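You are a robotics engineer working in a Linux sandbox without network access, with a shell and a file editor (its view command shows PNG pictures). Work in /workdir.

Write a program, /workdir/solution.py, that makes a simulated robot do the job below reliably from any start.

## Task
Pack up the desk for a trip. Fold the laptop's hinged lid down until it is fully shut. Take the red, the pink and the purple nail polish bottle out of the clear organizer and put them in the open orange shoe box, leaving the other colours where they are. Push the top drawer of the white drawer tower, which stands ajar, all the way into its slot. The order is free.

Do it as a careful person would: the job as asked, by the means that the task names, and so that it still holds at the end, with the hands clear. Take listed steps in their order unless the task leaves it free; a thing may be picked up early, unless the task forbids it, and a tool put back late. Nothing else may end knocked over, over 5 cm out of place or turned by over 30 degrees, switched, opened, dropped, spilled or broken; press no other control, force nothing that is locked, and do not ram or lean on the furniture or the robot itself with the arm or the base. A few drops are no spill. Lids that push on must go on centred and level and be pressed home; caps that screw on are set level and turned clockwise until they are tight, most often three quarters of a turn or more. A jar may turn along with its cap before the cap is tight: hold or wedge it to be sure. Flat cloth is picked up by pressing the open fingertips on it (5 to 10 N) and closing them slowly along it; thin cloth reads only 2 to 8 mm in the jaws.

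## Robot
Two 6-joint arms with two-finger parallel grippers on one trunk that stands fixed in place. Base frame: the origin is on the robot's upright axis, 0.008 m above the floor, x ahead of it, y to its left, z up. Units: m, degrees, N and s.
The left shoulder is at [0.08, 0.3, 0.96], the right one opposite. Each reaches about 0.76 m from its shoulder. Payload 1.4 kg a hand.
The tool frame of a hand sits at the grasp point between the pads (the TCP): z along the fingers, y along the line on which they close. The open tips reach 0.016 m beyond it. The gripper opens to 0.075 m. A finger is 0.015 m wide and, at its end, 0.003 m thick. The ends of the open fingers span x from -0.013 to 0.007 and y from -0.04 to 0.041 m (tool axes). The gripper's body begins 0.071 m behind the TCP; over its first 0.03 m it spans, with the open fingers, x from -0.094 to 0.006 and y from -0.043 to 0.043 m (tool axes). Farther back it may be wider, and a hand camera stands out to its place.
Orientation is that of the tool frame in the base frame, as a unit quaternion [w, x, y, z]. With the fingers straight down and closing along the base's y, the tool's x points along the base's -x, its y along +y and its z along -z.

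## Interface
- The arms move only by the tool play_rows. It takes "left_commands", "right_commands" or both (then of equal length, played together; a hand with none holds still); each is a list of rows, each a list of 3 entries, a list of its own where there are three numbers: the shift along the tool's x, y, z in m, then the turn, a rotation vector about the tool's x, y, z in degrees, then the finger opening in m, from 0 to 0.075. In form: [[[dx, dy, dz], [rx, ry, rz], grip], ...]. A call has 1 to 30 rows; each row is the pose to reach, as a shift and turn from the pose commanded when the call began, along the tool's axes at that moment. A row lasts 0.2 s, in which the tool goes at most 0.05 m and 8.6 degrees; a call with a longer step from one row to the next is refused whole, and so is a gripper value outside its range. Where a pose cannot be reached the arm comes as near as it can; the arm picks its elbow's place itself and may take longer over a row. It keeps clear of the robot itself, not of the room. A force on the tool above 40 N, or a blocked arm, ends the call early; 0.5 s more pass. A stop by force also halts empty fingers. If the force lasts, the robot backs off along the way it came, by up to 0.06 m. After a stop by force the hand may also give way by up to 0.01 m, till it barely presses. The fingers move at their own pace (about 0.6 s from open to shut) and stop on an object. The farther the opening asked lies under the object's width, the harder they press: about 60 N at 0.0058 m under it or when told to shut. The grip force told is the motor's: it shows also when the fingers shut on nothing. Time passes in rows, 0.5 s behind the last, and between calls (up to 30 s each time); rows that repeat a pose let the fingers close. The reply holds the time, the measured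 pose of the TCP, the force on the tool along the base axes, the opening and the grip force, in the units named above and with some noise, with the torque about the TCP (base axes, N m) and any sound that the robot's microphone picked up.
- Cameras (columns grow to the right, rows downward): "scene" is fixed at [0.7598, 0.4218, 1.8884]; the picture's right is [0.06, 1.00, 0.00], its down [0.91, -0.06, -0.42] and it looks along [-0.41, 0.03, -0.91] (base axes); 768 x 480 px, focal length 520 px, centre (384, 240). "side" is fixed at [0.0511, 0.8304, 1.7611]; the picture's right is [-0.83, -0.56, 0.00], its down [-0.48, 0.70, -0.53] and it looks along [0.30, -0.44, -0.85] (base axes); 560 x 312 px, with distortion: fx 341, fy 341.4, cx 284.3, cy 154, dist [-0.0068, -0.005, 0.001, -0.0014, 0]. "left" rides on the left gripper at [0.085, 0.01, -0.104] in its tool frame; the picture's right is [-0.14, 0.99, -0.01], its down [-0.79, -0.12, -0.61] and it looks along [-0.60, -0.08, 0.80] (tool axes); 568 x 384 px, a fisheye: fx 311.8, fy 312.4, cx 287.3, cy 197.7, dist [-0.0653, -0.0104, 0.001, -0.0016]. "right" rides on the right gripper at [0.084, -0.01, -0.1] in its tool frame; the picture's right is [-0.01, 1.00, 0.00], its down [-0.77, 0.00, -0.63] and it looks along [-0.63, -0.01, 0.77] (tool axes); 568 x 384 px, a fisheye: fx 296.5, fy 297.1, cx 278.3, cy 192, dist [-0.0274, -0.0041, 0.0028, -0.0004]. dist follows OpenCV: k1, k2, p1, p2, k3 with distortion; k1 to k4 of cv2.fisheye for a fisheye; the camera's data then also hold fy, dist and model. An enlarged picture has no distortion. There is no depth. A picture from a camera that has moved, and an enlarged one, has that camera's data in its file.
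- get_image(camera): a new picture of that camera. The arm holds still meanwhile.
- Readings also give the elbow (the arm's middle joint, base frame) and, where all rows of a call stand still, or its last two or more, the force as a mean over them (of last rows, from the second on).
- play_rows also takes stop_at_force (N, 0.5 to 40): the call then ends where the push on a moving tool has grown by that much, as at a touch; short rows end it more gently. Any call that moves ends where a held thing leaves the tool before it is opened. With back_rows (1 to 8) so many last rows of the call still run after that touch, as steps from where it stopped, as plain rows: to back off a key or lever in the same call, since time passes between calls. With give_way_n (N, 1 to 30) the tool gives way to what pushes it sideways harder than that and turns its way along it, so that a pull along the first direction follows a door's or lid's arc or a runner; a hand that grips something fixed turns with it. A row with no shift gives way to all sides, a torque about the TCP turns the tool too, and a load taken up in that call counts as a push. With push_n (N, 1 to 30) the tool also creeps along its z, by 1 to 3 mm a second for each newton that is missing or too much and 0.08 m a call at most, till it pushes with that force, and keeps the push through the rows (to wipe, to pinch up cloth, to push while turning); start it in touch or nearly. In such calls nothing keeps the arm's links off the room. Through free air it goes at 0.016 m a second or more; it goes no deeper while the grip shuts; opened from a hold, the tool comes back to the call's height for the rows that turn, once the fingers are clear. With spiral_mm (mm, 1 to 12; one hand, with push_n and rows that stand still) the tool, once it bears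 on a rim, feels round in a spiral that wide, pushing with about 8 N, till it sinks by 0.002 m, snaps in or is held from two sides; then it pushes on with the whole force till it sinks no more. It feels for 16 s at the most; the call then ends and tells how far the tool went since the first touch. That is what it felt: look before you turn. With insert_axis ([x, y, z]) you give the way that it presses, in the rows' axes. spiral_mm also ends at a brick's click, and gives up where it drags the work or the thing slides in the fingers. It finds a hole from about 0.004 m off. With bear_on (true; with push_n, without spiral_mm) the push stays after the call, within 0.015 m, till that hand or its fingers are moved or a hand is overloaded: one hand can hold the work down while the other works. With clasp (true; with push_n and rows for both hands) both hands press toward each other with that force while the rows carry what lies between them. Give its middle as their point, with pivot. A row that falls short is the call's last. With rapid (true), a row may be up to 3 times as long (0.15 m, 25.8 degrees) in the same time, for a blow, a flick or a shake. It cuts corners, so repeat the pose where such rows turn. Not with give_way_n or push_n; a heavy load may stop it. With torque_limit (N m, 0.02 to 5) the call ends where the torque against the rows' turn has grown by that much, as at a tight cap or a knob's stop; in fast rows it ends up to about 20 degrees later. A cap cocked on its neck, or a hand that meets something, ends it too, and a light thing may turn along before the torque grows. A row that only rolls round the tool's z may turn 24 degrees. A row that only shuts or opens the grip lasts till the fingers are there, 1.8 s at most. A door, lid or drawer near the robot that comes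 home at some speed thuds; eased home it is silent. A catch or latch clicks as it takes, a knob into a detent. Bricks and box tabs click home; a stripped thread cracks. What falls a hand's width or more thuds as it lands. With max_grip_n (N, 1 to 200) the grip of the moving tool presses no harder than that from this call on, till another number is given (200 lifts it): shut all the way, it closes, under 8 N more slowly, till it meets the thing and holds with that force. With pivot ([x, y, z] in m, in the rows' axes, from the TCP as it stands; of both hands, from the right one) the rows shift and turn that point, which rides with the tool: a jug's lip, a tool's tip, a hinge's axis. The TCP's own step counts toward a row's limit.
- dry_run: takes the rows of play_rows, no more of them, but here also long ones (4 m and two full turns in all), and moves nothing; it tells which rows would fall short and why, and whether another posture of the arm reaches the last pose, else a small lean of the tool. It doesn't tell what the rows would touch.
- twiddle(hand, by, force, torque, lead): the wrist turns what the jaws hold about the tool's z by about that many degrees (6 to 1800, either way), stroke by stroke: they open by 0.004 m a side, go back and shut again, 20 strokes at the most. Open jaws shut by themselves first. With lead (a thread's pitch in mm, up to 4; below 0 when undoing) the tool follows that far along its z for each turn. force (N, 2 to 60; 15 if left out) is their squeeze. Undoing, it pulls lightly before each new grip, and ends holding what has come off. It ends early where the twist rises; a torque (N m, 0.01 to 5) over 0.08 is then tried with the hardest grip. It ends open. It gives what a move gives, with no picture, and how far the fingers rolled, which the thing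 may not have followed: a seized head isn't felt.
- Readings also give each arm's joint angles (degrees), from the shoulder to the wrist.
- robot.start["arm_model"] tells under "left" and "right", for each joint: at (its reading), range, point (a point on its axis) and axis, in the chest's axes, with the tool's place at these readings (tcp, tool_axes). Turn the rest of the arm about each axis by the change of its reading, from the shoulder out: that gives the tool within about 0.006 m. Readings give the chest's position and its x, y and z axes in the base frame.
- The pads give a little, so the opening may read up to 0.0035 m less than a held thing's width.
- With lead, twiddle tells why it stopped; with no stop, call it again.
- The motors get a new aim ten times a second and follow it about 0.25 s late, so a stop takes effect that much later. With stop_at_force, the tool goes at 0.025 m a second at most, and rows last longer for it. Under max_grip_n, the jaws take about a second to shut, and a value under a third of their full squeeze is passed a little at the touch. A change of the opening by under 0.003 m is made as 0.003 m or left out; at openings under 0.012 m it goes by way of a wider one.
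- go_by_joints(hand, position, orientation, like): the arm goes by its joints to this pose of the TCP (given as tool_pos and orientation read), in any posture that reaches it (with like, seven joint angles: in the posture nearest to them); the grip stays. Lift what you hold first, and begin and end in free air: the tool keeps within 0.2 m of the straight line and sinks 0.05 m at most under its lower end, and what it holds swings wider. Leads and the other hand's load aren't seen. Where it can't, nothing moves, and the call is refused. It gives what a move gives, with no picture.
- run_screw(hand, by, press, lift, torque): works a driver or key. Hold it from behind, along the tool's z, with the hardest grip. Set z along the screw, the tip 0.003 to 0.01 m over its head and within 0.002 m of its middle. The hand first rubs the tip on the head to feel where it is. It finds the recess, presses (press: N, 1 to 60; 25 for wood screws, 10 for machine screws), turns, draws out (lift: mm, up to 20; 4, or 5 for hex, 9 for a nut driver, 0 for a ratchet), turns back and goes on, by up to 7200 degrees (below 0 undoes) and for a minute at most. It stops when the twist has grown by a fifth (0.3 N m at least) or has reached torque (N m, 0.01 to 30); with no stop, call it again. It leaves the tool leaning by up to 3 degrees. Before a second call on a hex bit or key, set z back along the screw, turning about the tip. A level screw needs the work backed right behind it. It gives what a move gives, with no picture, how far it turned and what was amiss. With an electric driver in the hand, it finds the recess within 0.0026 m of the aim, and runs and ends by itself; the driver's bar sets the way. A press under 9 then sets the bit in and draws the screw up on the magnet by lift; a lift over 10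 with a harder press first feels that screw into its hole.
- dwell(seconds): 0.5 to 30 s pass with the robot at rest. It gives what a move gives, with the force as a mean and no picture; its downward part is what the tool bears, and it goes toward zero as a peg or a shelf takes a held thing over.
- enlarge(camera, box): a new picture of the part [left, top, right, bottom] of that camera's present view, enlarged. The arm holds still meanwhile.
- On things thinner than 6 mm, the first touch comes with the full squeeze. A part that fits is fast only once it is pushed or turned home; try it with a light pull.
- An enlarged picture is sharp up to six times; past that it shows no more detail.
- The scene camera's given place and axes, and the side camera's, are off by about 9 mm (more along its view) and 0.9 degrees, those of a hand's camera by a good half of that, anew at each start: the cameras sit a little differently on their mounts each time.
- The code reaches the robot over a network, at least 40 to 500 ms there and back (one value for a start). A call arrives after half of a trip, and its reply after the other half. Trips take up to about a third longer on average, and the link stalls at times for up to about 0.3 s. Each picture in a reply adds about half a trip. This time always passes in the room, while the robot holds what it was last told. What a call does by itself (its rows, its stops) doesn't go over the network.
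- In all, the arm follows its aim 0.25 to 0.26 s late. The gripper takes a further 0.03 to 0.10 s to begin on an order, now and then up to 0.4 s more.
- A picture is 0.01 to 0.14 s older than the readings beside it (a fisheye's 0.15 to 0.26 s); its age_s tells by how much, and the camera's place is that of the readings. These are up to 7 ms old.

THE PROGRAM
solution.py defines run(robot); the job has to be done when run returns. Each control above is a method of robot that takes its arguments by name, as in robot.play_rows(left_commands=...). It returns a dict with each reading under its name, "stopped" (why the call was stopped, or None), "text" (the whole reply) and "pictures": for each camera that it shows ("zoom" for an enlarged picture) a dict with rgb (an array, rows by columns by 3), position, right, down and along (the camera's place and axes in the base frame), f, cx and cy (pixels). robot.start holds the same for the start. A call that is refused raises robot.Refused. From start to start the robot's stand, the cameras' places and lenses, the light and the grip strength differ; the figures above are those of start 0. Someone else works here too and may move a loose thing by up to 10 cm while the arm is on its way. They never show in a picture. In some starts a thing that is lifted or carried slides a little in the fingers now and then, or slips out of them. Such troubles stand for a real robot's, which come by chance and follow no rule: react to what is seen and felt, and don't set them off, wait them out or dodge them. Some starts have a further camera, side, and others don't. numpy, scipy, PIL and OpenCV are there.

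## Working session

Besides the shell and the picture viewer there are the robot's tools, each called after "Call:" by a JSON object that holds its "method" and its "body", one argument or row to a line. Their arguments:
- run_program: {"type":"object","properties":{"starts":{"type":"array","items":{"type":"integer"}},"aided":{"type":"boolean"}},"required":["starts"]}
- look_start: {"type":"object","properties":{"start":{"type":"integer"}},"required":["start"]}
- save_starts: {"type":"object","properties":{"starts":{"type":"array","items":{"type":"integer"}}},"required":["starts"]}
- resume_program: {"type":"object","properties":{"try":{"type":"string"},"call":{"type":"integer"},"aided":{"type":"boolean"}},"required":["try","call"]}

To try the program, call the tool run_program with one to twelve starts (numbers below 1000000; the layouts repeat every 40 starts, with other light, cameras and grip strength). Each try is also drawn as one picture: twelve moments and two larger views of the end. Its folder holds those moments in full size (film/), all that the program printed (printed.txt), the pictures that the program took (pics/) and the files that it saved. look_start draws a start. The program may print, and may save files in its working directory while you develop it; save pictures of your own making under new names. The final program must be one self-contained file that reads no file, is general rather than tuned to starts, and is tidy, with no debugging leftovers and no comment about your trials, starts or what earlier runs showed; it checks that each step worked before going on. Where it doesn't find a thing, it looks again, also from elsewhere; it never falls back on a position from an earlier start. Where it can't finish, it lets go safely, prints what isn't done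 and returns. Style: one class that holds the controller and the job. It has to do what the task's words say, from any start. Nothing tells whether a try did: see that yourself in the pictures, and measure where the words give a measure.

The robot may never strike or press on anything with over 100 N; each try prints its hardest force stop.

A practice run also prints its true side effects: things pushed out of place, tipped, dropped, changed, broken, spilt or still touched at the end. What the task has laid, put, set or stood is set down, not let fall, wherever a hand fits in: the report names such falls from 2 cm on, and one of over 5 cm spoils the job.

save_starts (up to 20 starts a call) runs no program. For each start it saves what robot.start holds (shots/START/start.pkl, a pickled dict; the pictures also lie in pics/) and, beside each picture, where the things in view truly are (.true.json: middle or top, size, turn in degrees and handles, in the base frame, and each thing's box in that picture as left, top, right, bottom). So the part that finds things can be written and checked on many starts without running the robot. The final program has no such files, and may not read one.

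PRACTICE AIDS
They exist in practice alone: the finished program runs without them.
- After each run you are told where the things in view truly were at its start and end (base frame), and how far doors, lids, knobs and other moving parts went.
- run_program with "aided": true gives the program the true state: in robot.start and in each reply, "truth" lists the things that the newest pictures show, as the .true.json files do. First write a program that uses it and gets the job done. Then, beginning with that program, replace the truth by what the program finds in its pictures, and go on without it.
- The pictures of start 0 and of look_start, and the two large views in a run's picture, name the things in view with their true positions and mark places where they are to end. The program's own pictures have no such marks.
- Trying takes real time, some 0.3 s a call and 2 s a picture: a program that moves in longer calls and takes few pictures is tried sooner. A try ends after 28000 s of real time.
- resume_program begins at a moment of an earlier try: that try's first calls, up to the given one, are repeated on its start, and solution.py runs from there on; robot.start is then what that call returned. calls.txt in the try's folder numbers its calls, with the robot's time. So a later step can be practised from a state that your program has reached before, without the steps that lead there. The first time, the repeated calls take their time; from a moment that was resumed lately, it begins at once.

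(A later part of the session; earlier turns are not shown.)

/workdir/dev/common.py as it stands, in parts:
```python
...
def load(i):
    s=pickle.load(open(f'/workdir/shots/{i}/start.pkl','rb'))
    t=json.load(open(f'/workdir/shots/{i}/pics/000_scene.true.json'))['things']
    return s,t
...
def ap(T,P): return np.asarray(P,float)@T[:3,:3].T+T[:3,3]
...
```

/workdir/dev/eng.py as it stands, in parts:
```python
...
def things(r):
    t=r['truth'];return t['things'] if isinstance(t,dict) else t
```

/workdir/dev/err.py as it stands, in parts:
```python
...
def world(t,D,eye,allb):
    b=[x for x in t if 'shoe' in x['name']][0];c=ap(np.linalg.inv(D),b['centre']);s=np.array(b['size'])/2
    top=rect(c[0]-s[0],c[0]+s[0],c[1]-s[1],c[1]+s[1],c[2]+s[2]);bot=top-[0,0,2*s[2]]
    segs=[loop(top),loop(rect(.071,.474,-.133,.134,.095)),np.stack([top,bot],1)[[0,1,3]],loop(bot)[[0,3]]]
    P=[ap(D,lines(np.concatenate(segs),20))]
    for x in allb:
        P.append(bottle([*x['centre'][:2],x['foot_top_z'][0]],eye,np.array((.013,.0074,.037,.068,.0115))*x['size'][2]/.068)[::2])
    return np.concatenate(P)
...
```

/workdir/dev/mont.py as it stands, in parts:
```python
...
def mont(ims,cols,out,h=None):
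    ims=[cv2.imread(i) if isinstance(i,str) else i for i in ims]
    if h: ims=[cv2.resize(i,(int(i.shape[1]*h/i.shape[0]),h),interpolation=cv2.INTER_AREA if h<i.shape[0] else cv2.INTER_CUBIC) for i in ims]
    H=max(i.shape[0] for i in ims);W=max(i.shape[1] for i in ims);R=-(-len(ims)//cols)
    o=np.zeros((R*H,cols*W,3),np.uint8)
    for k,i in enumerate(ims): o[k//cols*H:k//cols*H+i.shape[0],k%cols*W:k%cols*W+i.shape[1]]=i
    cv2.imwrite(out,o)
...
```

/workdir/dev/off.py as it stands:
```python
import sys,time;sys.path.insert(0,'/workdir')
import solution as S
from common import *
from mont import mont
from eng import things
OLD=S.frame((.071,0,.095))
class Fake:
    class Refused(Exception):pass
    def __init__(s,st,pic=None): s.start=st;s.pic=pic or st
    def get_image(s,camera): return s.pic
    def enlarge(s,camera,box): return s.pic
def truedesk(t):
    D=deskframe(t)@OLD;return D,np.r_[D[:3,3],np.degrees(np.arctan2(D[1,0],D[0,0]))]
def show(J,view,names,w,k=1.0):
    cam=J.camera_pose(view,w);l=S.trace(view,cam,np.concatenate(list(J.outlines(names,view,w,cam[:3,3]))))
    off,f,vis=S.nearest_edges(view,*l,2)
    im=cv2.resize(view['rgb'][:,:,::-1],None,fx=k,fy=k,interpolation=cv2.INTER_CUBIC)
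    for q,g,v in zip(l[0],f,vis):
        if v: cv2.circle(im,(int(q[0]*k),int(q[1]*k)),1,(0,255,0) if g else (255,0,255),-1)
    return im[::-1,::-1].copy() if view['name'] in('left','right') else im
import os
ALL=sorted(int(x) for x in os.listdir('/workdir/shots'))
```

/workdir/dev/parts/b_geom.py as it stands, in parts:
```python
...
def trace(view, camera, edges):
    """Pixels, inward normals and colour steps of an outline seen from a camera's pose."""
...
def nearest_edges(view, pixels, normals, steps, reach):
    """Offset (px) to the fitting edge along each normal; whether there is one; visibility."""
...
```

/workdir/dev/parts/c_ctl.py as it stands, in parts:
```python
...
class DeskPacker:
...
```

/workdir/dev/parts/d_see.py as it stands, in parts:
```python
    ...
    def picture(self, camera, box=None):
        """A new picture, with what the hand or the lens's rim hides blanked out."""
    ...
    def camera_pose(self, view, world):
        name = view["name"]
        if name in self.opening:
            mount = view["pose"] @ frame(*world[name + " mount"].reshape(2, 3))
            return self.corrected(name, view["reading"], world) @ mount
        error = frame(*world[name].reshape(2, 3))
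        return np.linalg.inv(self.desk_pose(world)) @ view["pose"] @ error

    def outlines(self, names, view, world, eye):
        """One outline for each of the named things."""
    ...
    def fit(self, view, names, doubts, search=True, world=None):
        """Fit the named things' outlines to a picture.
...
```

View /workdir/start0/pics/000_scene.png

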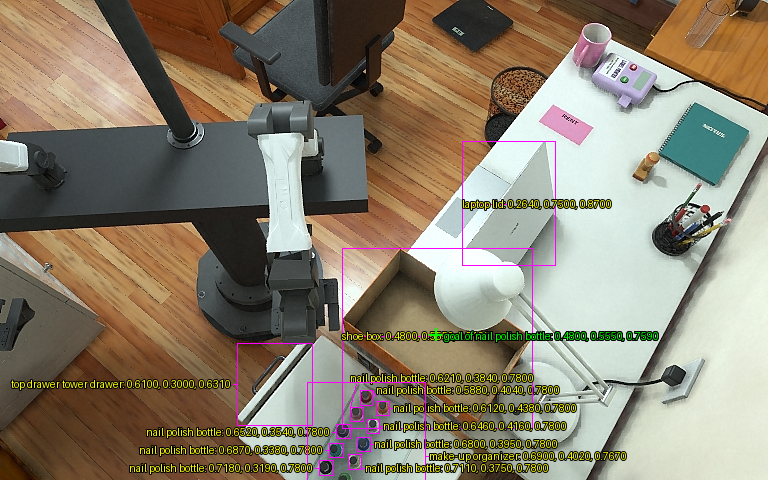

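```bash
cd /workdir; cat dev/collect1.py dev/mont.py dev/build.sh; cat shots/7/pics/000_scene.true.json | python3 -c "
import json,sys
for t in json.load(sys.stdin)['things']: print(t)"; cat dev/eng.py | head -60
```

```text
import numpy as np, pickle, time
from scipy.spatial.transform import Rotation as Rot
np.set_printoptions(precision=4,suppress=True,linewidth=200)
def pose(p,yaw,pitch,roll=0):
    T=np.eye(4);T[:3,:3]=Rot.from_euler('ZY',[yaw,-pitch],degrees=True).as_matrix()@np.diag([-1,1,-1])@Rot.from_euler('z',roll,degrees=True).as_matrix();T[:3,3]=p;return T
def ap(T,P): return np.asarray(P,float)@T[:3,:3].T+T[:3,3]
def deskframe(t):
    d=[x for x in t if 'drawer' in x['name'] and 'handles' in x][0]
    lid=[x for x in t if x['name']=='laptop lid'][0]
    o=np.array(d['handles'][0])+np.array(d['axis'])*(0.05-d['now'])
    v=np.array(lid['pivot'])-o
    a=np.arctan2(v[1],v[0])-np.arctan2(0.5545,0.3335)
    T=np.eye(4);T[:3,:3]=Rot.from_euler('z',a).as_matrix();T[:3,3]=o
    return T
V=False
class B:
    def __init__(s,robot):
        s.robot=robot;s.r=robot.start;s.log=[('start',robot.start,None)];s.g={'left':0.075,'right':0.075}
        t=robot.start['truth'];s.t=t['things'] if isinstance(t,dict) else t
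        s.D=deskframe(s.t)
    def cur(s,h):
        r=s.r;T=np.eye(4);T[:3,:3]=Rot.from_quat(r[h+'_orientation'],scalar_first=True).as_matrix();T[:3,3]=r[h+'_tool_pos'];return T
    def move(s,h,G,g=None,step=0.03,hold=1,**kw):
        if g is not None:s.g[h]=g
        d=np.linalg.inv(s.cur(h))@G;rv=Rot.from_matrix(d[:3,:3]).as_rotvec(degrees=True)
        n=min(30-hold,int(max(np.linalg.norm(d[:3,3])/step,np.linalg.norm(rv)/7))+1)
        rows=[[(d[:3,3]*k/n).tolist(),(rv*k/n).tolist(),s.g[h]] for k in list(range(1,n+1))+[n]*hold]
        s.r=s.robot.play_rows(**{h+'_commands':rows},**kw)
        e=np.linalg.inv(s.cur(h))@G
        if V: print(h,'at',ap(np.linalg.inv(s.D),s.cur(h)[:3,3]),'err',(G[:3,3]-s.cur(h)[:3,3]).round(4),Rot.from_matrix(e[:3,:3]).as_rotvec(degrees=True).round(1),'F',s.r[h+'_wrist_force'],'g',s.r[h+'_grip_width'],s.r[h+'_grasp_force'],s.r['time_s'],s.r['stopped'],[(k,v) for k,v in s.r.items() if 'sound' in k or 'heard' in k])
    def dm(s,h,p,yaw,pitch,roll=0,**kw): s.move(h,s.D@pose(p,yaw,pitch,roll),**kw)
    def zoom(s,cam,P,half,tag='zoom'):
        p=s.robot.start['pictures'][cam];d=np.array(P)-p['position'];z=d@p['along'];x=p['cx']+p['f']*(d@p['right'])/z;y=p['cy']+p['f']*(d@p['down'])/z
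        w=half*p['f']/z
        s.enl(cam,[max(0,int(x-w)),max(0,int(y-w)),min(768,int(x+w)),min(480,int(y+w))],tag)
    def enl(s,cam,box,tag='zoom'):
        try:
            r=s.robot.enlarge(camera=cam,box=box);s.log.append((tag+':'+cam,r,{k:v for k,v in s.r.items() if k!='pictures'}))
        except s.robot.Refused as e: print('refused',e)
    def img(s,c,tag='img'):
        r=s.robot.get_image(camera=c);s.log.append((tag+':'+c,r,{k:v for k,v in s.r.items() if k!='pictures'}));return r
    def park(s):
        for h,y,a in(('left',.3,-40),('right',-.3,0)):
            p=s.cur(h)[:3,3];a0=np.degrees(np.arctan2(p[1]-y,p[0]-.06))
            for k,aa in enumerate(np.linspace(a0,a,1+int(abs(a-a0)/30))):
                s.move(h,pose([.06+.24*np.cos(np.radians(aa)),y+.24*np.sin(np.radians(aa)),1.02],aa,25))
    def save(s): pickle.dump(s.log,open('log.pkl','wb'))
def run(robot):
    b=B(robot);b.park();b.img('scene','park')
    b.zoom('scene',ap(b.D,[.22,0,.1]),0.22,'tower');b.zoom('scene',ap(b.D,[.27,0,.13]),0.11,'org');b.zoom('scene',ap(b.D,[.25,0.555,.15]),0.22,'laptop')
    sq=abs(b.D[1,0])<0.3
    h='right' if sq else 'left'
    sh=ap(np.linalg.inv(b.D),[.06,-.3 if sq else .3,.96])
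    if sq:
        b.move(h,pose([.58,-.12,1.05],20,90),g=0.013);b.zoom('scene',[.48,-.15,1.05],0.16,'top')
        b.move(h,pose([.58,-.12,1.05],20,90,90),g=0.013);b.zoom('scene',[.48,-.15,1.05],0.16,'side')
        b.move(h,pose([.45,-.2,1.05],20,45),g=0.075)
    tgt=np.array([.245,.04,.157]);hd=np.degrees(np.arctan2(*(tgt-sh)[1::-1]));f=np.array([np.cos(np.radians(hd)),np.sin(np.radians(hd)),0])
    hd=hd if sq else hd+15;f=np.array([np.cos(np.radians(hd)),np.sin(np.radians(hd)),0])
    b.dm(h,tgt-f*.25+[0,0,.2],hd,25)
    for back,up,pit in((.2,.18,15),(.15,.15,28),(.1,.14,35),(.06,.12,42),(.04,.09,45),(.03,.06,50),(.02,.04,50),(.04,.09,50),(.15,.15,25)):
        b.dm(h,tgt-f*back+[0,0,up],hd,pit,hold=2);b.img(h,'bot')
        if up<.07:b.enl(h,[184,60,384,260],'botz')
    for g in(0.075,0.04,0.0):
        b.move(h,b.cur(h),g=g,hold=4);b.img(h,'fing');b.enl(h,[164,90,404,330],'fingz')
    b.dm(h,tgt-f*.3+[0,0,.22],hd,25)
    h='left';b.dm(h,[0.0,.45,.38],0,30,g=0)
    for p,pit in(([.05,.53,.38],20),([.05,.53,.33],35),([.12,.53,.36],35),([.18,.53,.39],45),([.05,.53,.33],35)):
        b.dm(h,p,10,pit,hold=2);b.img(h,'lap')
    b.save()
import sys,cv2,numpy as np
def mont(ims,cols,out,h=None):
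    ims=[cv2.imread(i) if isinstance(i,str) else i for i in ims]
    if h: ims=[cv2.resize(i,(int(i.shape[1]*h/i.shape[0]),h),interpolation=cv2.INTER_AREA if h<i.shape[0] else cv2.INTER_CUBIC) for i in ims]
    H=max(i.shape[0] for i in ims);W=max(i.shape[1] for i in ims);R=-(-len(ims)//cols)
    o=np.zeros((R*H,cols*W,3),np.uint8)
    for k,i in enumerate(ims): o[k//cols*H:k//cols*H+i.shape[0],k%cols*W:k%cols*W+i.shape[1]]=i
    cv2.imwrite(out,o)
if __name__=='__main__':
    mont(sys.argv[3:],int(sys.argv[1]),'/workdir/dev/m.png',int(sys.argv[2]) or None)
#!/bin/bash
cd /workdir/dev && cat parts/*.py > ../solution.py && python3 -c "import ast;ast.parse(open('../solution.py').read())"
{'name': 'laptop lid', 'centre': [0.694, 0.379, 0.891], 'handles': [[0.665, 0.379, 0.998]], 'moves': 'turns', 'axis': [0.02, 1.0, 0.0], 'pivot': [0.721, 0.378, 0.784], 'now': 74.9, 'shut_open': [0.0, 125.0], 'box': [72, 231, 267, 403]}
{'name': 'nail polish bottle', 'centre': [0.609, -0.091, 0.796], 'size': [0.03, 0.03, 0.073], 'yaw': -78.0, 'tilt': 0, 'foot_top_z': [0.76, 0.833], 'box': [419, 162, 436, 190]}
{'name': 'shoe box', 'centre': [0.662, 0.089, 0.821], 'size': [0.296, 0.182, 0.11], 'yaw': -1.0, 'tilt': 0, 'foot_top_z': [0.766, 0.877], 'box': [233, 141, 438, 321]}
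{'name': 'nail polish bottle', 'centre': [0.618, -0.132, 0.796], 'size': [0.03, 0.03, 0.073], 'yaw': -159.0, 'tilt': 0, 'foot_top_z': [0.76, 0.833], 'box': [431, 144, 448, 173]}
{'name': 'nail polish bottle', 'centre': [0.627, -0.173, 0.796], 'size': [0.03, 0.03, 0.073], 'yaw': -26.0, 'tilt': 0, 'foot_top_z': [0.76, 0.833], 'box': [442, 126, 459, 155]}
{'name': 'top drawer tower drawer', 'centre': [0.547, -0.173, 0.645], 'handles': [[0.375, -0.169, 0.661]], 'moves': 'slides', 'axis': [-1.0, 0.02, 0.0], 'now': 0.05, 'shut_open': [0.0, 0.274], 'box': [461, 188, 571, 290]}
{'name': 'laptop', 'centre': [0.611, 0.381, 0.774], 'size': [0.33, 0.225, 0.016], 'yaw': -91.0, 'tilt': 0, 'foot_top_z': [0.766, 0.782], 'handles': [[0.607, 0.216, 0.775], [0.615, 0.545, 0.775]], 'box': [113, 255, 343, 480]}
{'name': 'nail polish bottle', 'centre': [0.629, -0.257, 0.796], 'size': [0.03, 0.03, 0.073], 'yaw': -84.0, 'tilt': 0, 'foot_top_z': [0.76, 0.833], 'box': [472, 96, 487, 126]}
{'name': 'nail polish bottle', 'centre': [0.625, -0.218, 0.796], 'size': [0.03, 0.03, 0.073], 'yaw': -84.0, 'tilt': 0, 'foot_top_z': [0.76, 0.833], 'box': [458, 111, 476, 140]}
{'name': 'thread spool', 'centre': [0.463, -0.237, 0.629], 'size': [0.034, 0.034, 0.041], 'yaw': -84.0, 'tilt': 0, 'foot_top_z': [0.608, 0.649], 'box': [519, 205, 533, 220]}
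{'name': 'thread spool', 'centre': [0.463, -0.193, 0.629], 'size': [0.034, 0.034, 0.041], 'yaw': -104.0, 'tilt': 0, 'foot_top_z': [0.608, 0.649], 'box': [505, 219, 519, 234]}
{'name': 'thread spool', 'centre': [0.508, -0.238, 0.629], 'size': [0.034, 0.034, 0.041], 'yaw': -99.0, 'tilt': 0, 'foot_top_z': [0.608, 0.649]}
{'name': 'nail polish bottle', 'centre': [0.676, -0.253, 0.796], 'size': [0.03, 0.03, 0.073], 'yaw': -84.0, 'tilt': 0, 'foot_top_z': [0.76, 0.833], 'box': [452, 82, 467, 113]}
{'name': 'thread spool', 'centre': [0.509, -0.192, 0.629], 'size': [0.034, 0.034, 0.041], 'yaw': -82.0, 'tilt': 0, 'foot_top_z': [0.608, 0.649]}
{'name': 'nail polish bottle', 'centre': [0.672, -0.214, 0.796], 'size': [0.03, 0.03, 0.073], 'yaw': -84.0, 'tilt': 0, 'foot_top_z': [0.76, 0.833], 'box': [440, 97, 455, 127]}
{'name': 'thread spool', 'centre': [0.46, -0.146, 0.629], 'size': [0.034, 0.034, 0.041], 'yaw': -105.0, 'tilt': 0, 'foot_top_z': [0.608, 0.649], 'box': [489, 233, 505, 250]}
from common import *
def tool(r,h):
    T=np.eye(4);T[:3,:3]=Rot.from_quat(r[h+'_orientation'],scalar_first=True).as_matrix();T[:3,3]=r[h+'_tool_pos'];return T
def fr(p=(0,0,0),r=(0,0,0)):
    T=np.eye(4);T[:3,:3]=cv2.Rodrigues(np.array(r,float))[0];T[:3,3]=p;return T
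def feat(rgb,s=0.8):
    return cv2.GaussianBlur(np.log(rgb.astype(np.float32)+20),(0,0),s)
def samp(F,q):
    sh=q.shape[:-1];q=(q-0.5).astype(np.float32).reshape(-1,q.shape[-2],2)
    return cv2.remap(F,q[...,0],q[...,1],cv2.INTER_LINEAR,borderValue=(np.nan,)*4).reshape(*sh,-1)
def lines(segs,n=12):
    segs=np.asarray(segs,float);t=(np.arange(n)+.5)/n
    P=(segs[:,:1]+(segs[:,1:]-segs[:,:1])*t[:,None]).reshape(-1,3);d=np.repeat(segs[:,1]-segs[:,0],n,0)
    return np.stack([P,P+d*1e-3],1)
def loop(c): c=np.asarray(c,float);return np.stack([c,np.roll(c,-1,0)],1)
def rect(u0,u1,v0,v1,z): return np.array([[u0,v0,z],[u1,v0,z],[u1,v1,z],[u0,v1,z]])
def fit(F,fun,x0,sig,reaches,mask=None,thr=0.03):
    x0=np.array(x0,float);x=x0.copy();sig=np.array(sig,float)
    for R in reaches:
        e=fun(x);q=e[:,0];t=e[:,1]-q;n=np.c_[t[:,1],-t[:,0]]/np.linalg.norm(t,axis=1)[:,None]
        s=np.arange(-R-1,R+1.1,.5)
        pr=samp(F,q[:,None]+n[:,None]*s[:,None])
        g=np.linalg.norm(pr[:,2:]-pr[:,:-2],axis=2);s=s[1:-1];g=np.nan_to_num(g)
        pk=(g[:,1:-1]>=g[:,2:])&(g[:,1:-1]>g[:,:-2])&(g[:,2:]>0)&(g[:,:-2]>0)
        sc=np.sqrt(np.minimum(g[:,1:-1],.5))*pk*np.exp(-(s[1:-1]/R)**2);k=sc.argmax(1)+1;i=np.arange(len(q))
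        a,b,c=g[i,k-1],g[i,k],g[i,k+1];off=s[k]+.25*(a-c)/np.minimum(a-2*b+c,-1e-6);ok=(b>thr)&(sc.max(1)>0);off=np.where(ok,off,0)
        J=np.stack([((fun(x+np.eye(len(x))[j]*sig*1e-3)[:,0]-q)*n).sum(1)*1e3 for j in range(len(x))],1)
        d=np.zeros(len(x))
        for c in np.geomspace(R,max(R/6,.5),6):
            w=ok/(1+((off-J@d)/c)**2)**2/max(c,1)**2
            d=np.linalg.solve(J.T@(J*w[:,None])+np.eye(len(x)),J.T@(w*off)+(x0-x)/sig)
        x=x+d*sig
    res=off-J@d
    return x,ok&(abs(res)<1.2),res
def draw(rgb,e,good,k=1):
    im=cv2.resize(rgb[:,:,::-1],None,fx=k,fy=k,interpolation=cv2.INTER_CUBIC)
    for q,g in zip(e[:,0],good):
        if np.all(np.abs(q)<5000): cv2.circle(im,(int(q[0]*k),int(q[1]*k)),1,(0,255,0) if g else (255,0,255),-1)
    return im
def bottle(foot,eye,sh=(.013,.0074,.037,.068,.0115),up=(0,0,1)):
    rb,rc,hc,ht,rf=sh;up=np.array(up,float);foot=np.array(foot,float);f=eye-foot;f=f-up*(f@up);dist=np.linalg.norm(f);f/=dist;l=np.cross(up,f)
    pt=lambda r,a,h:foot+r*(np.cos(a)*f+np.sin(a)*l)+h*up
    out=[]
    for r,h0,h1 in((rb,.006,.029),(rc,.042,.066)):
        a=np.arccos(r/dist);out.append(lines([[pt(r,a,h0),pt(r,a,h1)],[pt(r,-a,h1),pt(r,-a,h0)]],8))
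    for r,h,a0 in((rf,0,0),(rc,hc,0),(rc*.95,ht,np.pi)):
        out.append(np.array([[pt(r,a,h),pt(r,a+1e-3,h)] for a in a0+np.linspace(-.8,.8,8)]))
    return np.concatenate(out)
def things(r):
    t=r['truth'];return t['things'] if isinstance(t,dict) else t
```

```bash
cd /workdir/dev; cat > bundle.py <<'EOF'
from off import *
def getc(c): return np.array(getattr(S,c[0]),float).ravel()[c[1]]
def setc(c,v):
    a=np.array(getattr(S,c[0]),float);f=a.ravel().copy();f[c[1]]=v;setattr(S,c[0],f.reshape(a.shape) if a.ndim else float(f[0]))
def bundle(probs,consts,reaches=(4,3,2,2,2),slack=0.7):
    """probs: list of dict(J, world(prior), doubts{key:sig}, obs=[(view,names,state,alias{worldkey:probkey})], x)"""
    c0=np.array([getc(c) for c in consts]);cs=np.array([c[2] for c in consts]);K=len(consts);cx=np.zeros(K)
    for reach in reaches:
        H=np.eye(K);g=-cx.copy();keep=[];tot=[]
        for p in probs:
            J=p['J'];idx=[(k,i,s) for k,d in p['doubts'].items() for i,s in enumerate(d) if s>0];N=len(idx)
            x=np.array([(p['w'][k][i]-p['prior'][k][i])/s for k,i,s in idx])
            A=np.zeros((N+K,N+K));b=np.zeros(N+K);A[:N,:N]=np.eye(N)*4;b[:N]=-4*x
            for view,names,state,alias in p['obs']:
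                J.state=state
                def tr(w):
                    w={**w,**{a:w[k] for a,k in alias.items()}};cam=J.camera_pose(view,w);return S.trace(view,cam,np.concatenate(list(J.outlines(names,view,w,cam[:3,3]))))
                px,n,st=tr(p['w']);off,f,vis=S.nearest_edges(view,px,n,st,reach*view.get('k',1));M=np.zeros((N+K,len(px)))
                for j,(k,i,s) in enumerate(idx):
                    if '#' in k and k not in alias.values(): continue
                    w=dict(p['w']);w[k]=w[k].copy();w[k][i]+=1e-5*s;M[j]=((tr(w)[0]-px)*n).sum(1)*1e5
                for j,c in enumerate(consts):
                    v=getc(c);setc(c,v+1e-5*c[2]);M[N+j]=((tr(p['w'])[0]-px)*n).sum(1)*1e5;setc(c,v)
                M[abs(M)>5000]=0;sl=max(slack,reach/3)*view.get('k',1);W=f/(1+(off/sl)**2)**2/sl**2
                A+=(M*W)@M.T;b+=(M*W)@off;tot.append(((f&(abs(off)<view.get('k',1))).sum(),vis.sum()))
            Ai=np.linalg.inv(A[:N,:N]);H+=A[N:,N:]-A[N:,:N]@Ai@A[:N,N:];g+=b[N:]-A[N:,:N]@Ai@b[:N];keep.append((idx,Ai,A[:N,N:],b[:N]))
        d=np.linalg.solve(H,g);cx+=d
        for c,v in zip(consts,c0+cx*cs): setc(c,v)
        for p,(idx,Ai,B,b) in zip(probs,keep):
            p['w']={k:np.array(v,float) for k,v in p['w'].items()}
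            for (k,i,s),e in zip(idx,Ai@(b-B@d)): p['w'][k][i]+=e*s
        t=np.sum(tot,0);print('reach',reach,'inl',round(t[0]/t[1],3),end='; ')
    sd=np.sqrt(np.diag(np.linalg.inv(H)))*cs*2;print()
    for c,a,e in zip(consts,c0,sd): print(c[0],c[1],round(a,4),'->',round(getc(c),4),'+-',round(e,4))
def trueworld(J,t):
    D,d=truedesk(t);w=dict(J.world);w['desk']=d;Di=np.linalg.inv(D)
    b=[x for x in t if 'shoe' in x['name']][0];w['box']=np.r_[ap(Di,b['centre'])[:2],0,b['size'][0]/.31]
    l=[x for x in t if x['name']=='laptop lid'][0];w['laptop']=np.r_[ap(Di,l['pivot'])[:2],0,l['now']];w['drawer']=np.array([.05])
    bs=[x for x in t if 'polish' in x['name']];P=ap(Di,[x['centre'] for x in bs]);h=np.mean([np.diff(x['foot_top_z'])[0] for x in bs]);w['bottle size']=np.array([h/S.BOTTLE_HEIGHT])
    top=np.argsort(-P[:,1])[:6];P=P[top]
    for k,n in enumerate(('red','pink','purple')):
        pr=P[2*k:2*k+2];w[n]=np.r_[pr[pr[:,0].argmin(),:2],.004,0,0,0]
    return w
EOF
cat > cal1.py <<'EOF'
from bundle import *
S.DESK_TOP=(0.042,0.6,0.155,1.2)
probs=[]
for i in ALL:
    s,t=load(i);J=S.DeskPacker(Fake(s));J.world=trueworld(J,t)
    for cam in ('scene','side'):
        if cam not in s['pictures']: continue
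        v=J.picture(cam);db={cam:[.008,.008,.012,.8,.8,.8]}
        w,sh=J.fit(v,['furniture','box'],db)
        if min(sh.values())>.5: probs.append(dict(J=J,prior=J.world,w=w,doubts=db,obs=[(v,['furniture','box','drawer'],s,{})],cam=cam))
print(len(probs),sum(p['cam']=='side' for p in probs))
C=[('TOWER_TOP',i,.005) for i in range(4)]+[('DESK_TOP',0,.005),('DESK_TOP',2,.005),('TOWER_SLAB',0,.01),('DESK_SLAB',0,.01),('DRAWER_FRONT',1,.005),('DRAWER_FRONT',3,.01)]+[('BOX_SIZE',i,.0005) for i in range(3)]
bundle(probs,C,(6,4,3,2,2,2))
for cam in('scene','side'):
    E=np.array([p['w'][cam] for p in probs if p['cam']==cam]);print(E.mean(0),E.std(0))
mont([show(p['J'],p['obs'][0][0],p['obs'][0][1],p['w']) for p in probs[10:14]],2,'m.png')
EOF
time python3 cal1.py
```

```text
Traceback (most recent call last):
  File "/workdir/dev/cal1.py", line 5, in <module>
    s,t=load(i);J=S.DeskPacker(Fake(s));J.world=trueworld(J,t)
                                                ~~~~~~~~~^^^^^
  File "/workdir/dev/bundle.py", line 42, in trueworld
    pr=P[2*k:2*k+2];w[n]=np.r_[pr[pr[:,0].argmin(),:2],.004,0,0,0]
                                  ~~~~~~~~~~~~~~^^
ValueError: attempt to get argmin of an empty sequence

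real	0m0.780s
user	0m1.173s
sys	0m0.137s
```

View /workdir/dev/m.png

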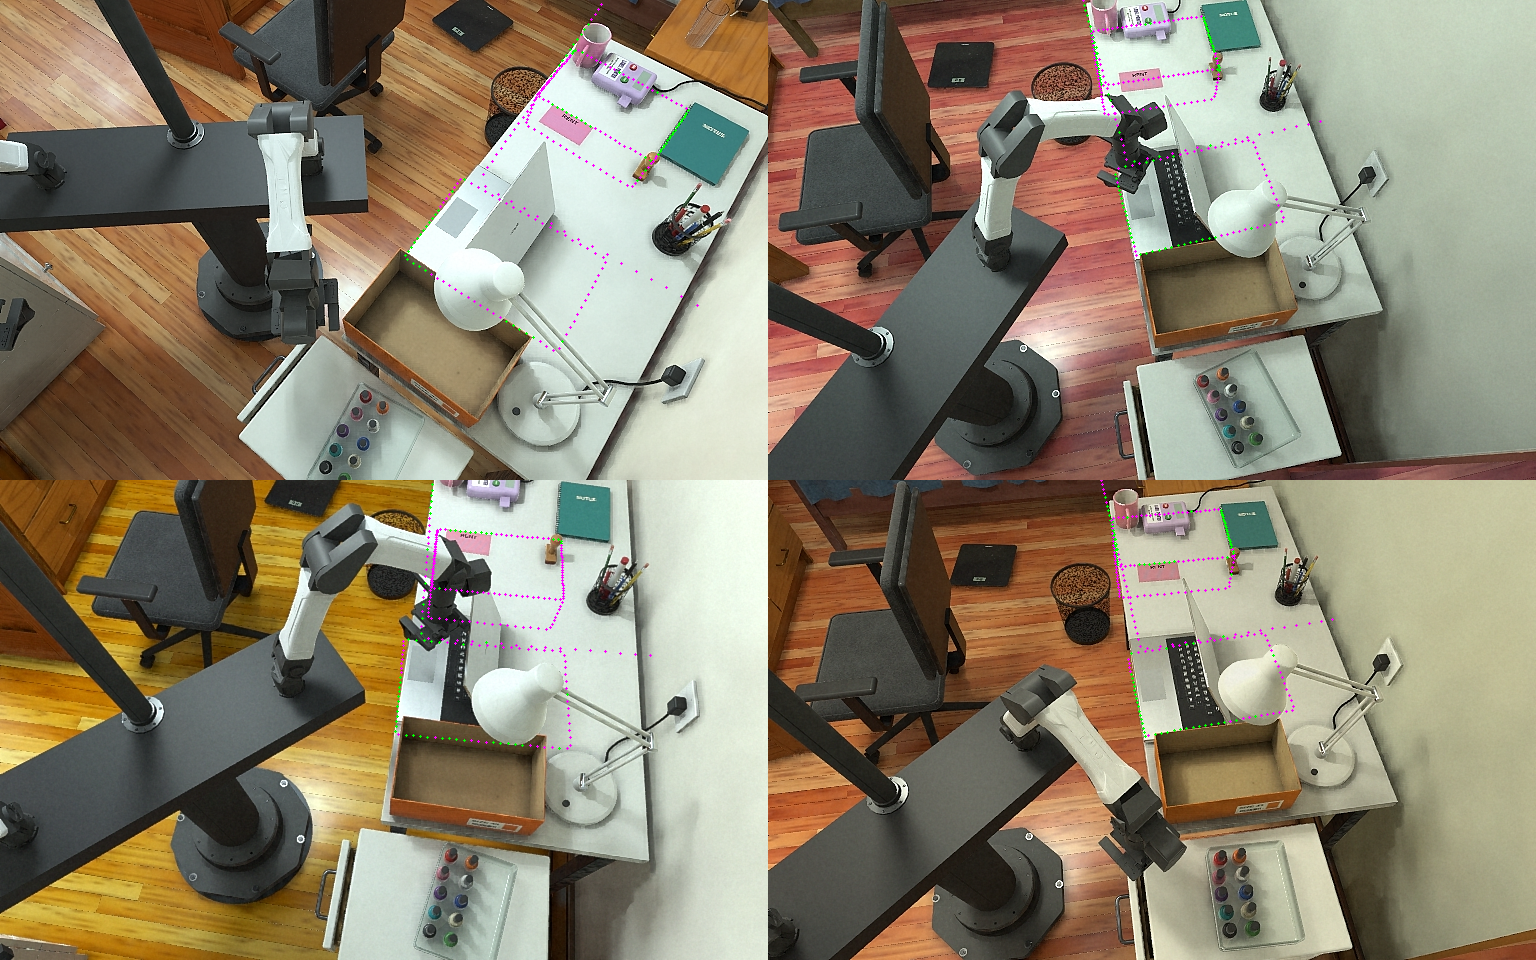

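```bash
cd /workdir/dev; sed -i 's/        pr=P\[2\*k:2\*k+2\];w\[n\]=/        pr=P[2*k:2*k+2]\n        if len(pr): w[n]=/' bundle.py; sed -i "s/probs\[10:14\]\],2,'m.png'/probs[10:12]],2,'m.png'/" cal1.py; time python3 cal1.py
```

```text
101 50
reach 6 inl 0.645; reach 4 inl 0.746; reach 3 inl 0.755; reach 2 inl 0.758; reach 2 inl 0.757; reach 2 inl 0.756; 
TOWER_TOP 0 0.0 -> -0.0024 +- 0.0003
TOWER_TOP 1 0.401 -> 0.4078 +- 0.0003
TOWER_TOP 2 -0.133 -> -0.1357 +- 0.0004
TOWER_TOP 3 0.133 -> 0.1352 +- 0.0002
DESK_TOP 0 0.042 -> 0.0397 +- 0.0002
DESK_TOP 2 0.155 -> 0.1546 +- 0.0002
TOWER_SLAB 0 0.018 -> 0.0241 +- 0.001
DESK_SLAB 0 0.028 -> 0.0287 +- 0.0007
DRAWER_FRONT 1 0.03 -> 0.0293 +- 0.0003
DRAWER_FRONT 3 -0.035 -> -0.0328 +- 0.0008
BOX_SIZE 0 0.31 -> 0.3093 +- 0.0003
BOX_SIZE 1 0.1905 -> 0.1885 +- 0.0002
BOX_SIZE 2 0.1155 -> 0.1157 +- 0.0003
[-0.0001  0.0008  0.0012  0.0857  0.069  -0.1464] [0.0037 0.0035 0.0092 0.4535 0.4625 0.4445]
[ 0.0006  0.0013 -0.0026  0.1072  0.0105 -0.0634] [0.0022 0.0021 0.0058 0.2699 0.2634 0.3021]
real	0m27.600s
user	0m45.691s
sys	0m1.588s
```

```bash
cd /workdir/dev; cat >> bundle.py <<'EOF'
import glob
def logs(pat='/workdir/runs/00[45]*/log.pkl'):
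    for f in sorted(glob.glob(pat)):
        L=pickle.load(open(f,'rb'));s=L[0][1];J=S.DeskPacker(Fake(s));J.world=trueworld(J,things(s));yield f.split('/')[-2],J,L[1:]
def view_of(J,e):
    tag,r,st=e;J.robot.pic=r;J.state=st;cam=tag.split(':')[1]
    v=J.picture(cam,None if cam in r['pictures'] else [0]);return v
EOF
cat > v1.py <<'EOF'
from bundle import *
ims=[]
for n,J,L in list(logs())[1:3]:
    print(n,[e[0] for e in L])
    for tag,k,names in(('bot:',2,['furniture','box','drawer','red','pink','purple']),('fingz',0,['fingers']),('lap:',1,['laptop','furniture','box'])):
        e=[e for e in L if e[0].startswith(tag)][k];v=view_of(J,e)
        if tag=='fingz': v['log']=v['whole'];w=J.world
        else: w,sh=J.fit(v,names,{v['name']:[.015]*3+[3.5]*3});print(sh,w[v['name']])
        ims.append(show(J,v,names,w))
mont(ims,3,'m.png',384)
EOF
python3 v1.py
```

```text
004_start9 ['park:scene', 'org:scene', 'laptop:scene', 'bot:right', 'bot:right', 'bot:right', 'bot:right', 'bot:right', 'bot:right', 'botz:right', 'bot:right', 'botz:right', 'bot:right', 'bot:right', 'fing:right', 'fingz:right', 'fing:right', 'fingz:right', 'fing:right', 'fingz:right', 'lap:left', 'lap:left', 'lap:left', 'lap:left', 'lap:left']
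{'furniture': np.float64(0.6511627906976745), 'box': np.float64(0.9813084112149533), 'drawer': np.float64(0.0), 'red': np.float64(0.9166666666666666), 'pink': np.float64(0.8333333333333334), 'purple': np.float64(0.4166666666666667)} [-0.0133  0.0093 -0.0244  0.14    3.5425 -0.2797]
{'laptop': np.float64(0.7985074626865671), 'furniture': np.float64(0.46236559139784944), 'box': np.float64(0.905511811023622)} [-0.0094  0.0066 -0.0029  1.1188  2.4042 -1.2896]
005_start11 ['park:scene', 'tower:scene', 'org:scene', 'laptop:scene', 'top:scene', 'side:scene', 'bot:right', 'bot:right', 'bot:right', 'bot:right', 'bot:right', 'bot:right', 'botz:right', 'bot:right', 'botz:right', 'bot:right', 'bot:right', 'fing:right', 'fingz:right', 'fing:right', 'fingz:right', 'fing:right', 'fingz:right', 'lap:left', 'lap:left', 'lap:left', 'lap:left', 'lap:left']
{'furniture': np.float64(0.7926829268292683), 'box': np.float64(0.9767441860465116), 'drawer': np.float64(0.0), 'red': np.float64(0.7361111111111112), 'pink': np.float64(0.5694444444444444), 'purple': np.float64(0.3472222222222222)} [-0.0059 -0.0045 -0.0043 -0.8009  0.4913  6.101 ]
{'laptop': np.float64(0.8721804511278195), 'furniture': np.float64(0.37254901960784315), 'box': np.float64(0.8958333333333334)} [-0.0016  0.0082 -0.0138 -0.2694  2.3416  2.8115]
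```

View /workdir/dev/m.png

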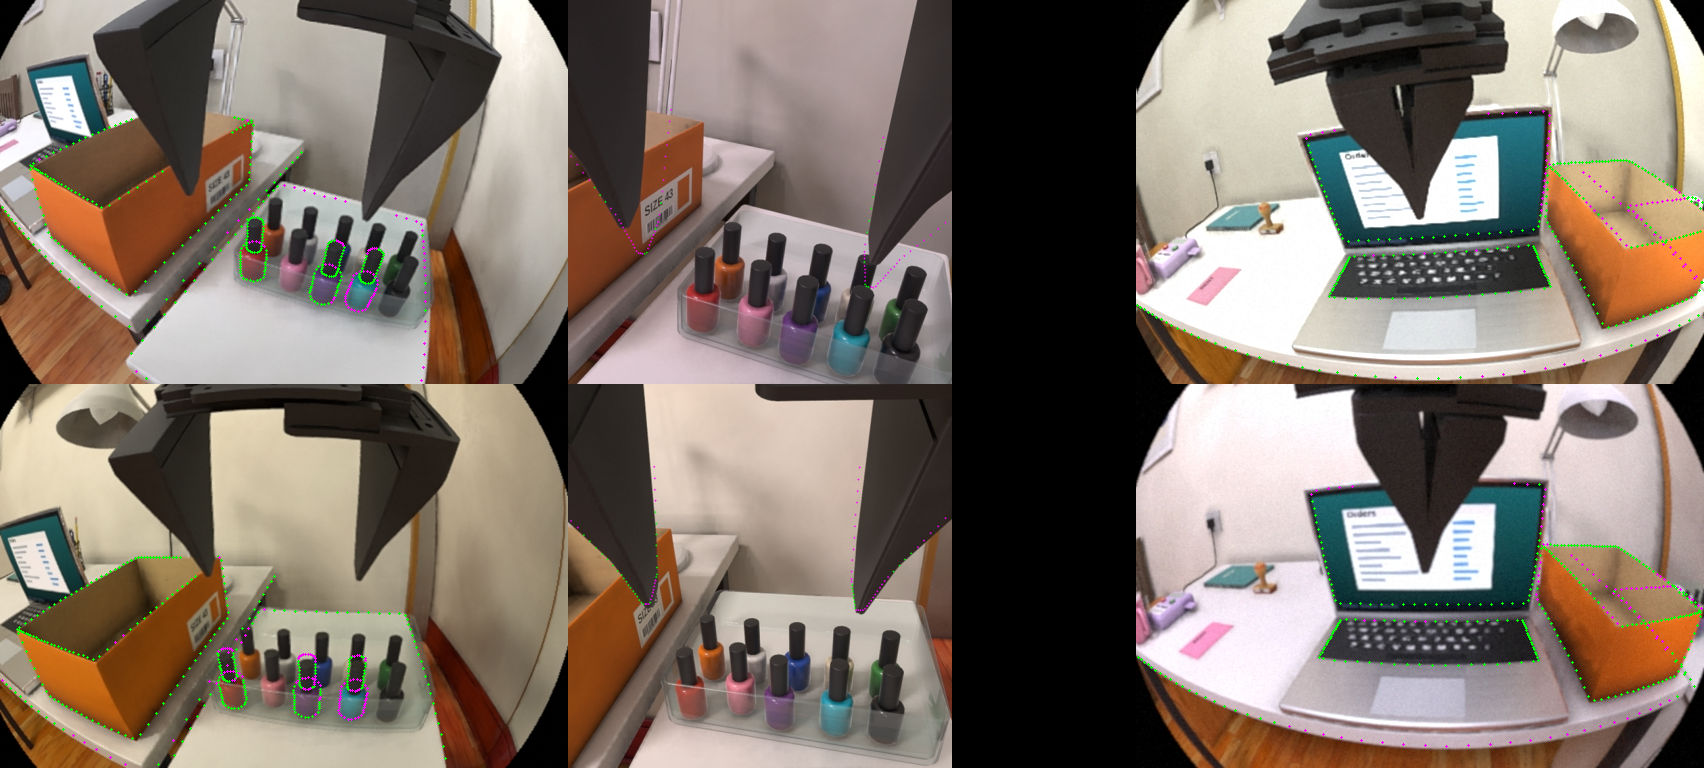

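```bash
cd /workdir/dev; python3 - <<'EOF'
s=open('bundle.py').read()
s=s.replace("J.world=trueworld(J,things(s));yield","J.world=trueworld(J,alltruth(L));yield")
s+='''
def alltruth(L):
    t=[]
    for e in L:
        for x in things(e[1]) if 'truth' in e[1] else []:
            if not any(x['name']==y['name'] and np.linalg.norm(np.subtract(x['centre'],y['centre']))<.01 for y in t): t.append(x)
    return t
'''
open('bundle.py','w').write(s)
EOF
cat > v2.py <<'EOF'
from bundle import *
ims=[]
for n,J,L in list(logs())[2:3]:
    for k in range(3):
        e=[e for e in L if e[0].startswith('fingz')][k];v=view_of(J,e);v['log']=v['whole'];print(v['rgb'].shape,v['f'],J.state[v['name']+'_grip_width'])
        w,sh=J.fit(v,['fingers'],{v['name']+' mount':[.003,.003,.006,.4,.4,.4]});print(w[v['name']+' mount'],sh)
        v['rgb']=(255*(v['rgb']/255.)**.6).astype(np.uint8)
        ims.append(show(J,v,['fingers'],w)[:460])
mont(ims[:2],2,'m.png')
EOF
python3 v2.py
```

```text
(568, 568, 3) 585.7 0.075
[ 0.0006  0.0011 -0.0019 -0.0452  0.0631  0.1147] {'fingers': np.float64(0.6818181818181818)}
(568, 568, 3) 585.7 0.04
[ 0.0003  0.0013 -0.0015 -0.0701  0.107   0.0425] {'fingers': np.float64(0.7954545454545454)}
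(568, 568, 3) 585.7 0.0
[ 0.0003 -0.002  -0.0001  0.0943  0.046  -0.0516] {'fingers': np.float64(0.6022727272727273)}
```

View /workdir/dev/m.png

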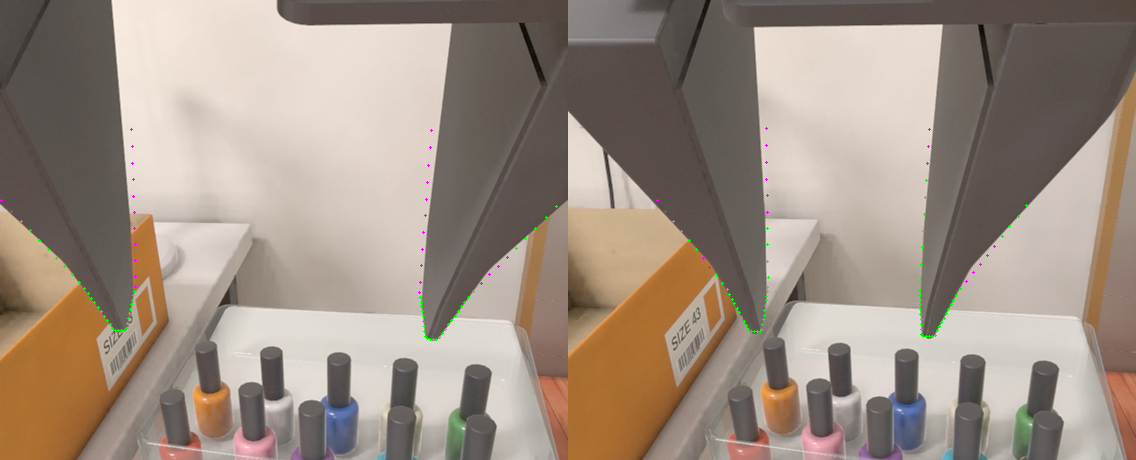

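```bash
cd /workdir/dev; cat > cal2.py <<'EOF'
from bundle import *
S.FINGER_INNER = ((0.005, 0.0, 0.016), (-0.008, 0.0, 0.016), (-0.045, 0.0, -0.025))
S.FINGER_OUTER = ((0.005, 0.003, 0.016), (0.006, 0.0065, -0.006), (0.007, 0.018, -0.04))
probs=[];sg=[.0025,.0025,.006,.3,.3,.3]
for n,J,L in logs():
    es=[e for e in L if e[0].startswith('fing')][:4];vs=[view_of(J,e) for e in es];h=vs[0]['name']
    for v in vs: v['log']=v['whole']
    J.state=es[1][2];db={h+' mount':sg};w,sh=J.fit(vs[1],['fingers'],db)
    probs.append(dict(J=J,prior=J.world,w=w,doubts=db,obs=[(v,['fingers'],e[2],{}) for v,e in zip(vs,es)]))
for i in ALL:
    s,t=load(i);J=S.DeskPacker(Fake(s));J.world=trueworld(J,t)
    for h in('left','right'):
        v=J.picture(h);v['log']=v['whole'];db={h+' mount':sg};w,sh=J.fit(v,['fingers'],db)
        if sh['fingers']>.6: probs.append(dict(J=J,prior=J.world,w=w,doubts=db,obs=[(v,['fingers'],s,{})]))
print(len(probs))
C=[('FINGER_INNER',i,s) for i,s in((0,.003),(1,.0005),(3,.004),(4,.0005),(5,.001),(6,.01),(7,.0005))]+[('FINGER_OUTER',i,s) for i,s in((0,.003),(1,.002),(3,.001),(4,.002),(5,.005),(7,.003))]
bundle(probs,C,(6,4,3,2,2,2,2))
E=np.array([p['w'][p['obs'][0][0]['name']+' mount'] for p in probs]);print(E.mean(0),E.std(0));print(E[:5])
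ims=[]
for p in probs[:2]+probs[5:9]:
    o=p['obs'][-1];p['J'].state=o[2];ims.append(show(p['J'],o[0],o[1],p['w'])[:384])
mont(ims,3,'m.png')
EOF
time python3 cal2.py
```

```text
75
reach 6 inl 0.53; reach 4 inl 0.679; reach 3 inl 0.747; reach 2 inl 0.768; reach 2 inl 0.778; reach 2 inl 0.783; reach 2 inl 0.785; 
FINGER_INNER 0 0.005 -> 0.0048 +- 0.0003
FINGER_INNER 1 0.0 -> 0.0004 +- 0.0001
FINGER_INNER 3 -0.008 -> -0.0068 +- 0.0005
FINGER_INNER 4 0.0 -> 0.0 +- 0.0001
FINGER_INNER 5 0.016 -> 0.0143 +- 0.0005
FINGER_INNER 6 -0.045 -> -0.04 +- 0.0008
FINGER_INNER 7 0.0 -> 0.0013 +- 0.0002
FINGER_OUTER 0 0.005 -> 0.0055 +- 0.0003
FINGER_OUTER 1 0.003 -> 0.0029 +- 0.0001
FINGER_OUTER 3 0.006 -> 0.0061 +- 0.0003
FINGER_OUTER 4 0.0065 -> 0.0075 +- 0.0001
FINGER_OUTER 5 -0.006 -> -0.0121 +- 0.0005
FINGER_OUTER 7 0.018 -> 0.0182 +- 0.0003
[ 0.     -0.0004 -0.0005  0.0081  0.0174  0.0115] [0.0026 0.0024 0.0057 0.0986 0.1152 0.1676]
[[ 0.0026 -0.0004 -0.0116  0.0476  0.1936 -0.0777]
 [ 0.0022 -0.0045 -0.0051  0.1258  0.074   0.1197]
 [ 0.0003  0.0029 -0.0024 -0.0594  0.1673  0.1903]
 [-0.0033 -0.0016 -0.0063  0.184  -0.2899 -0.3757]
 [-0.0012  0.0018  0.0002 -0.1297  0.1547  0.3589]]
real	0m15.693s
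user	0m26.743s
sys	0m0.934s
```

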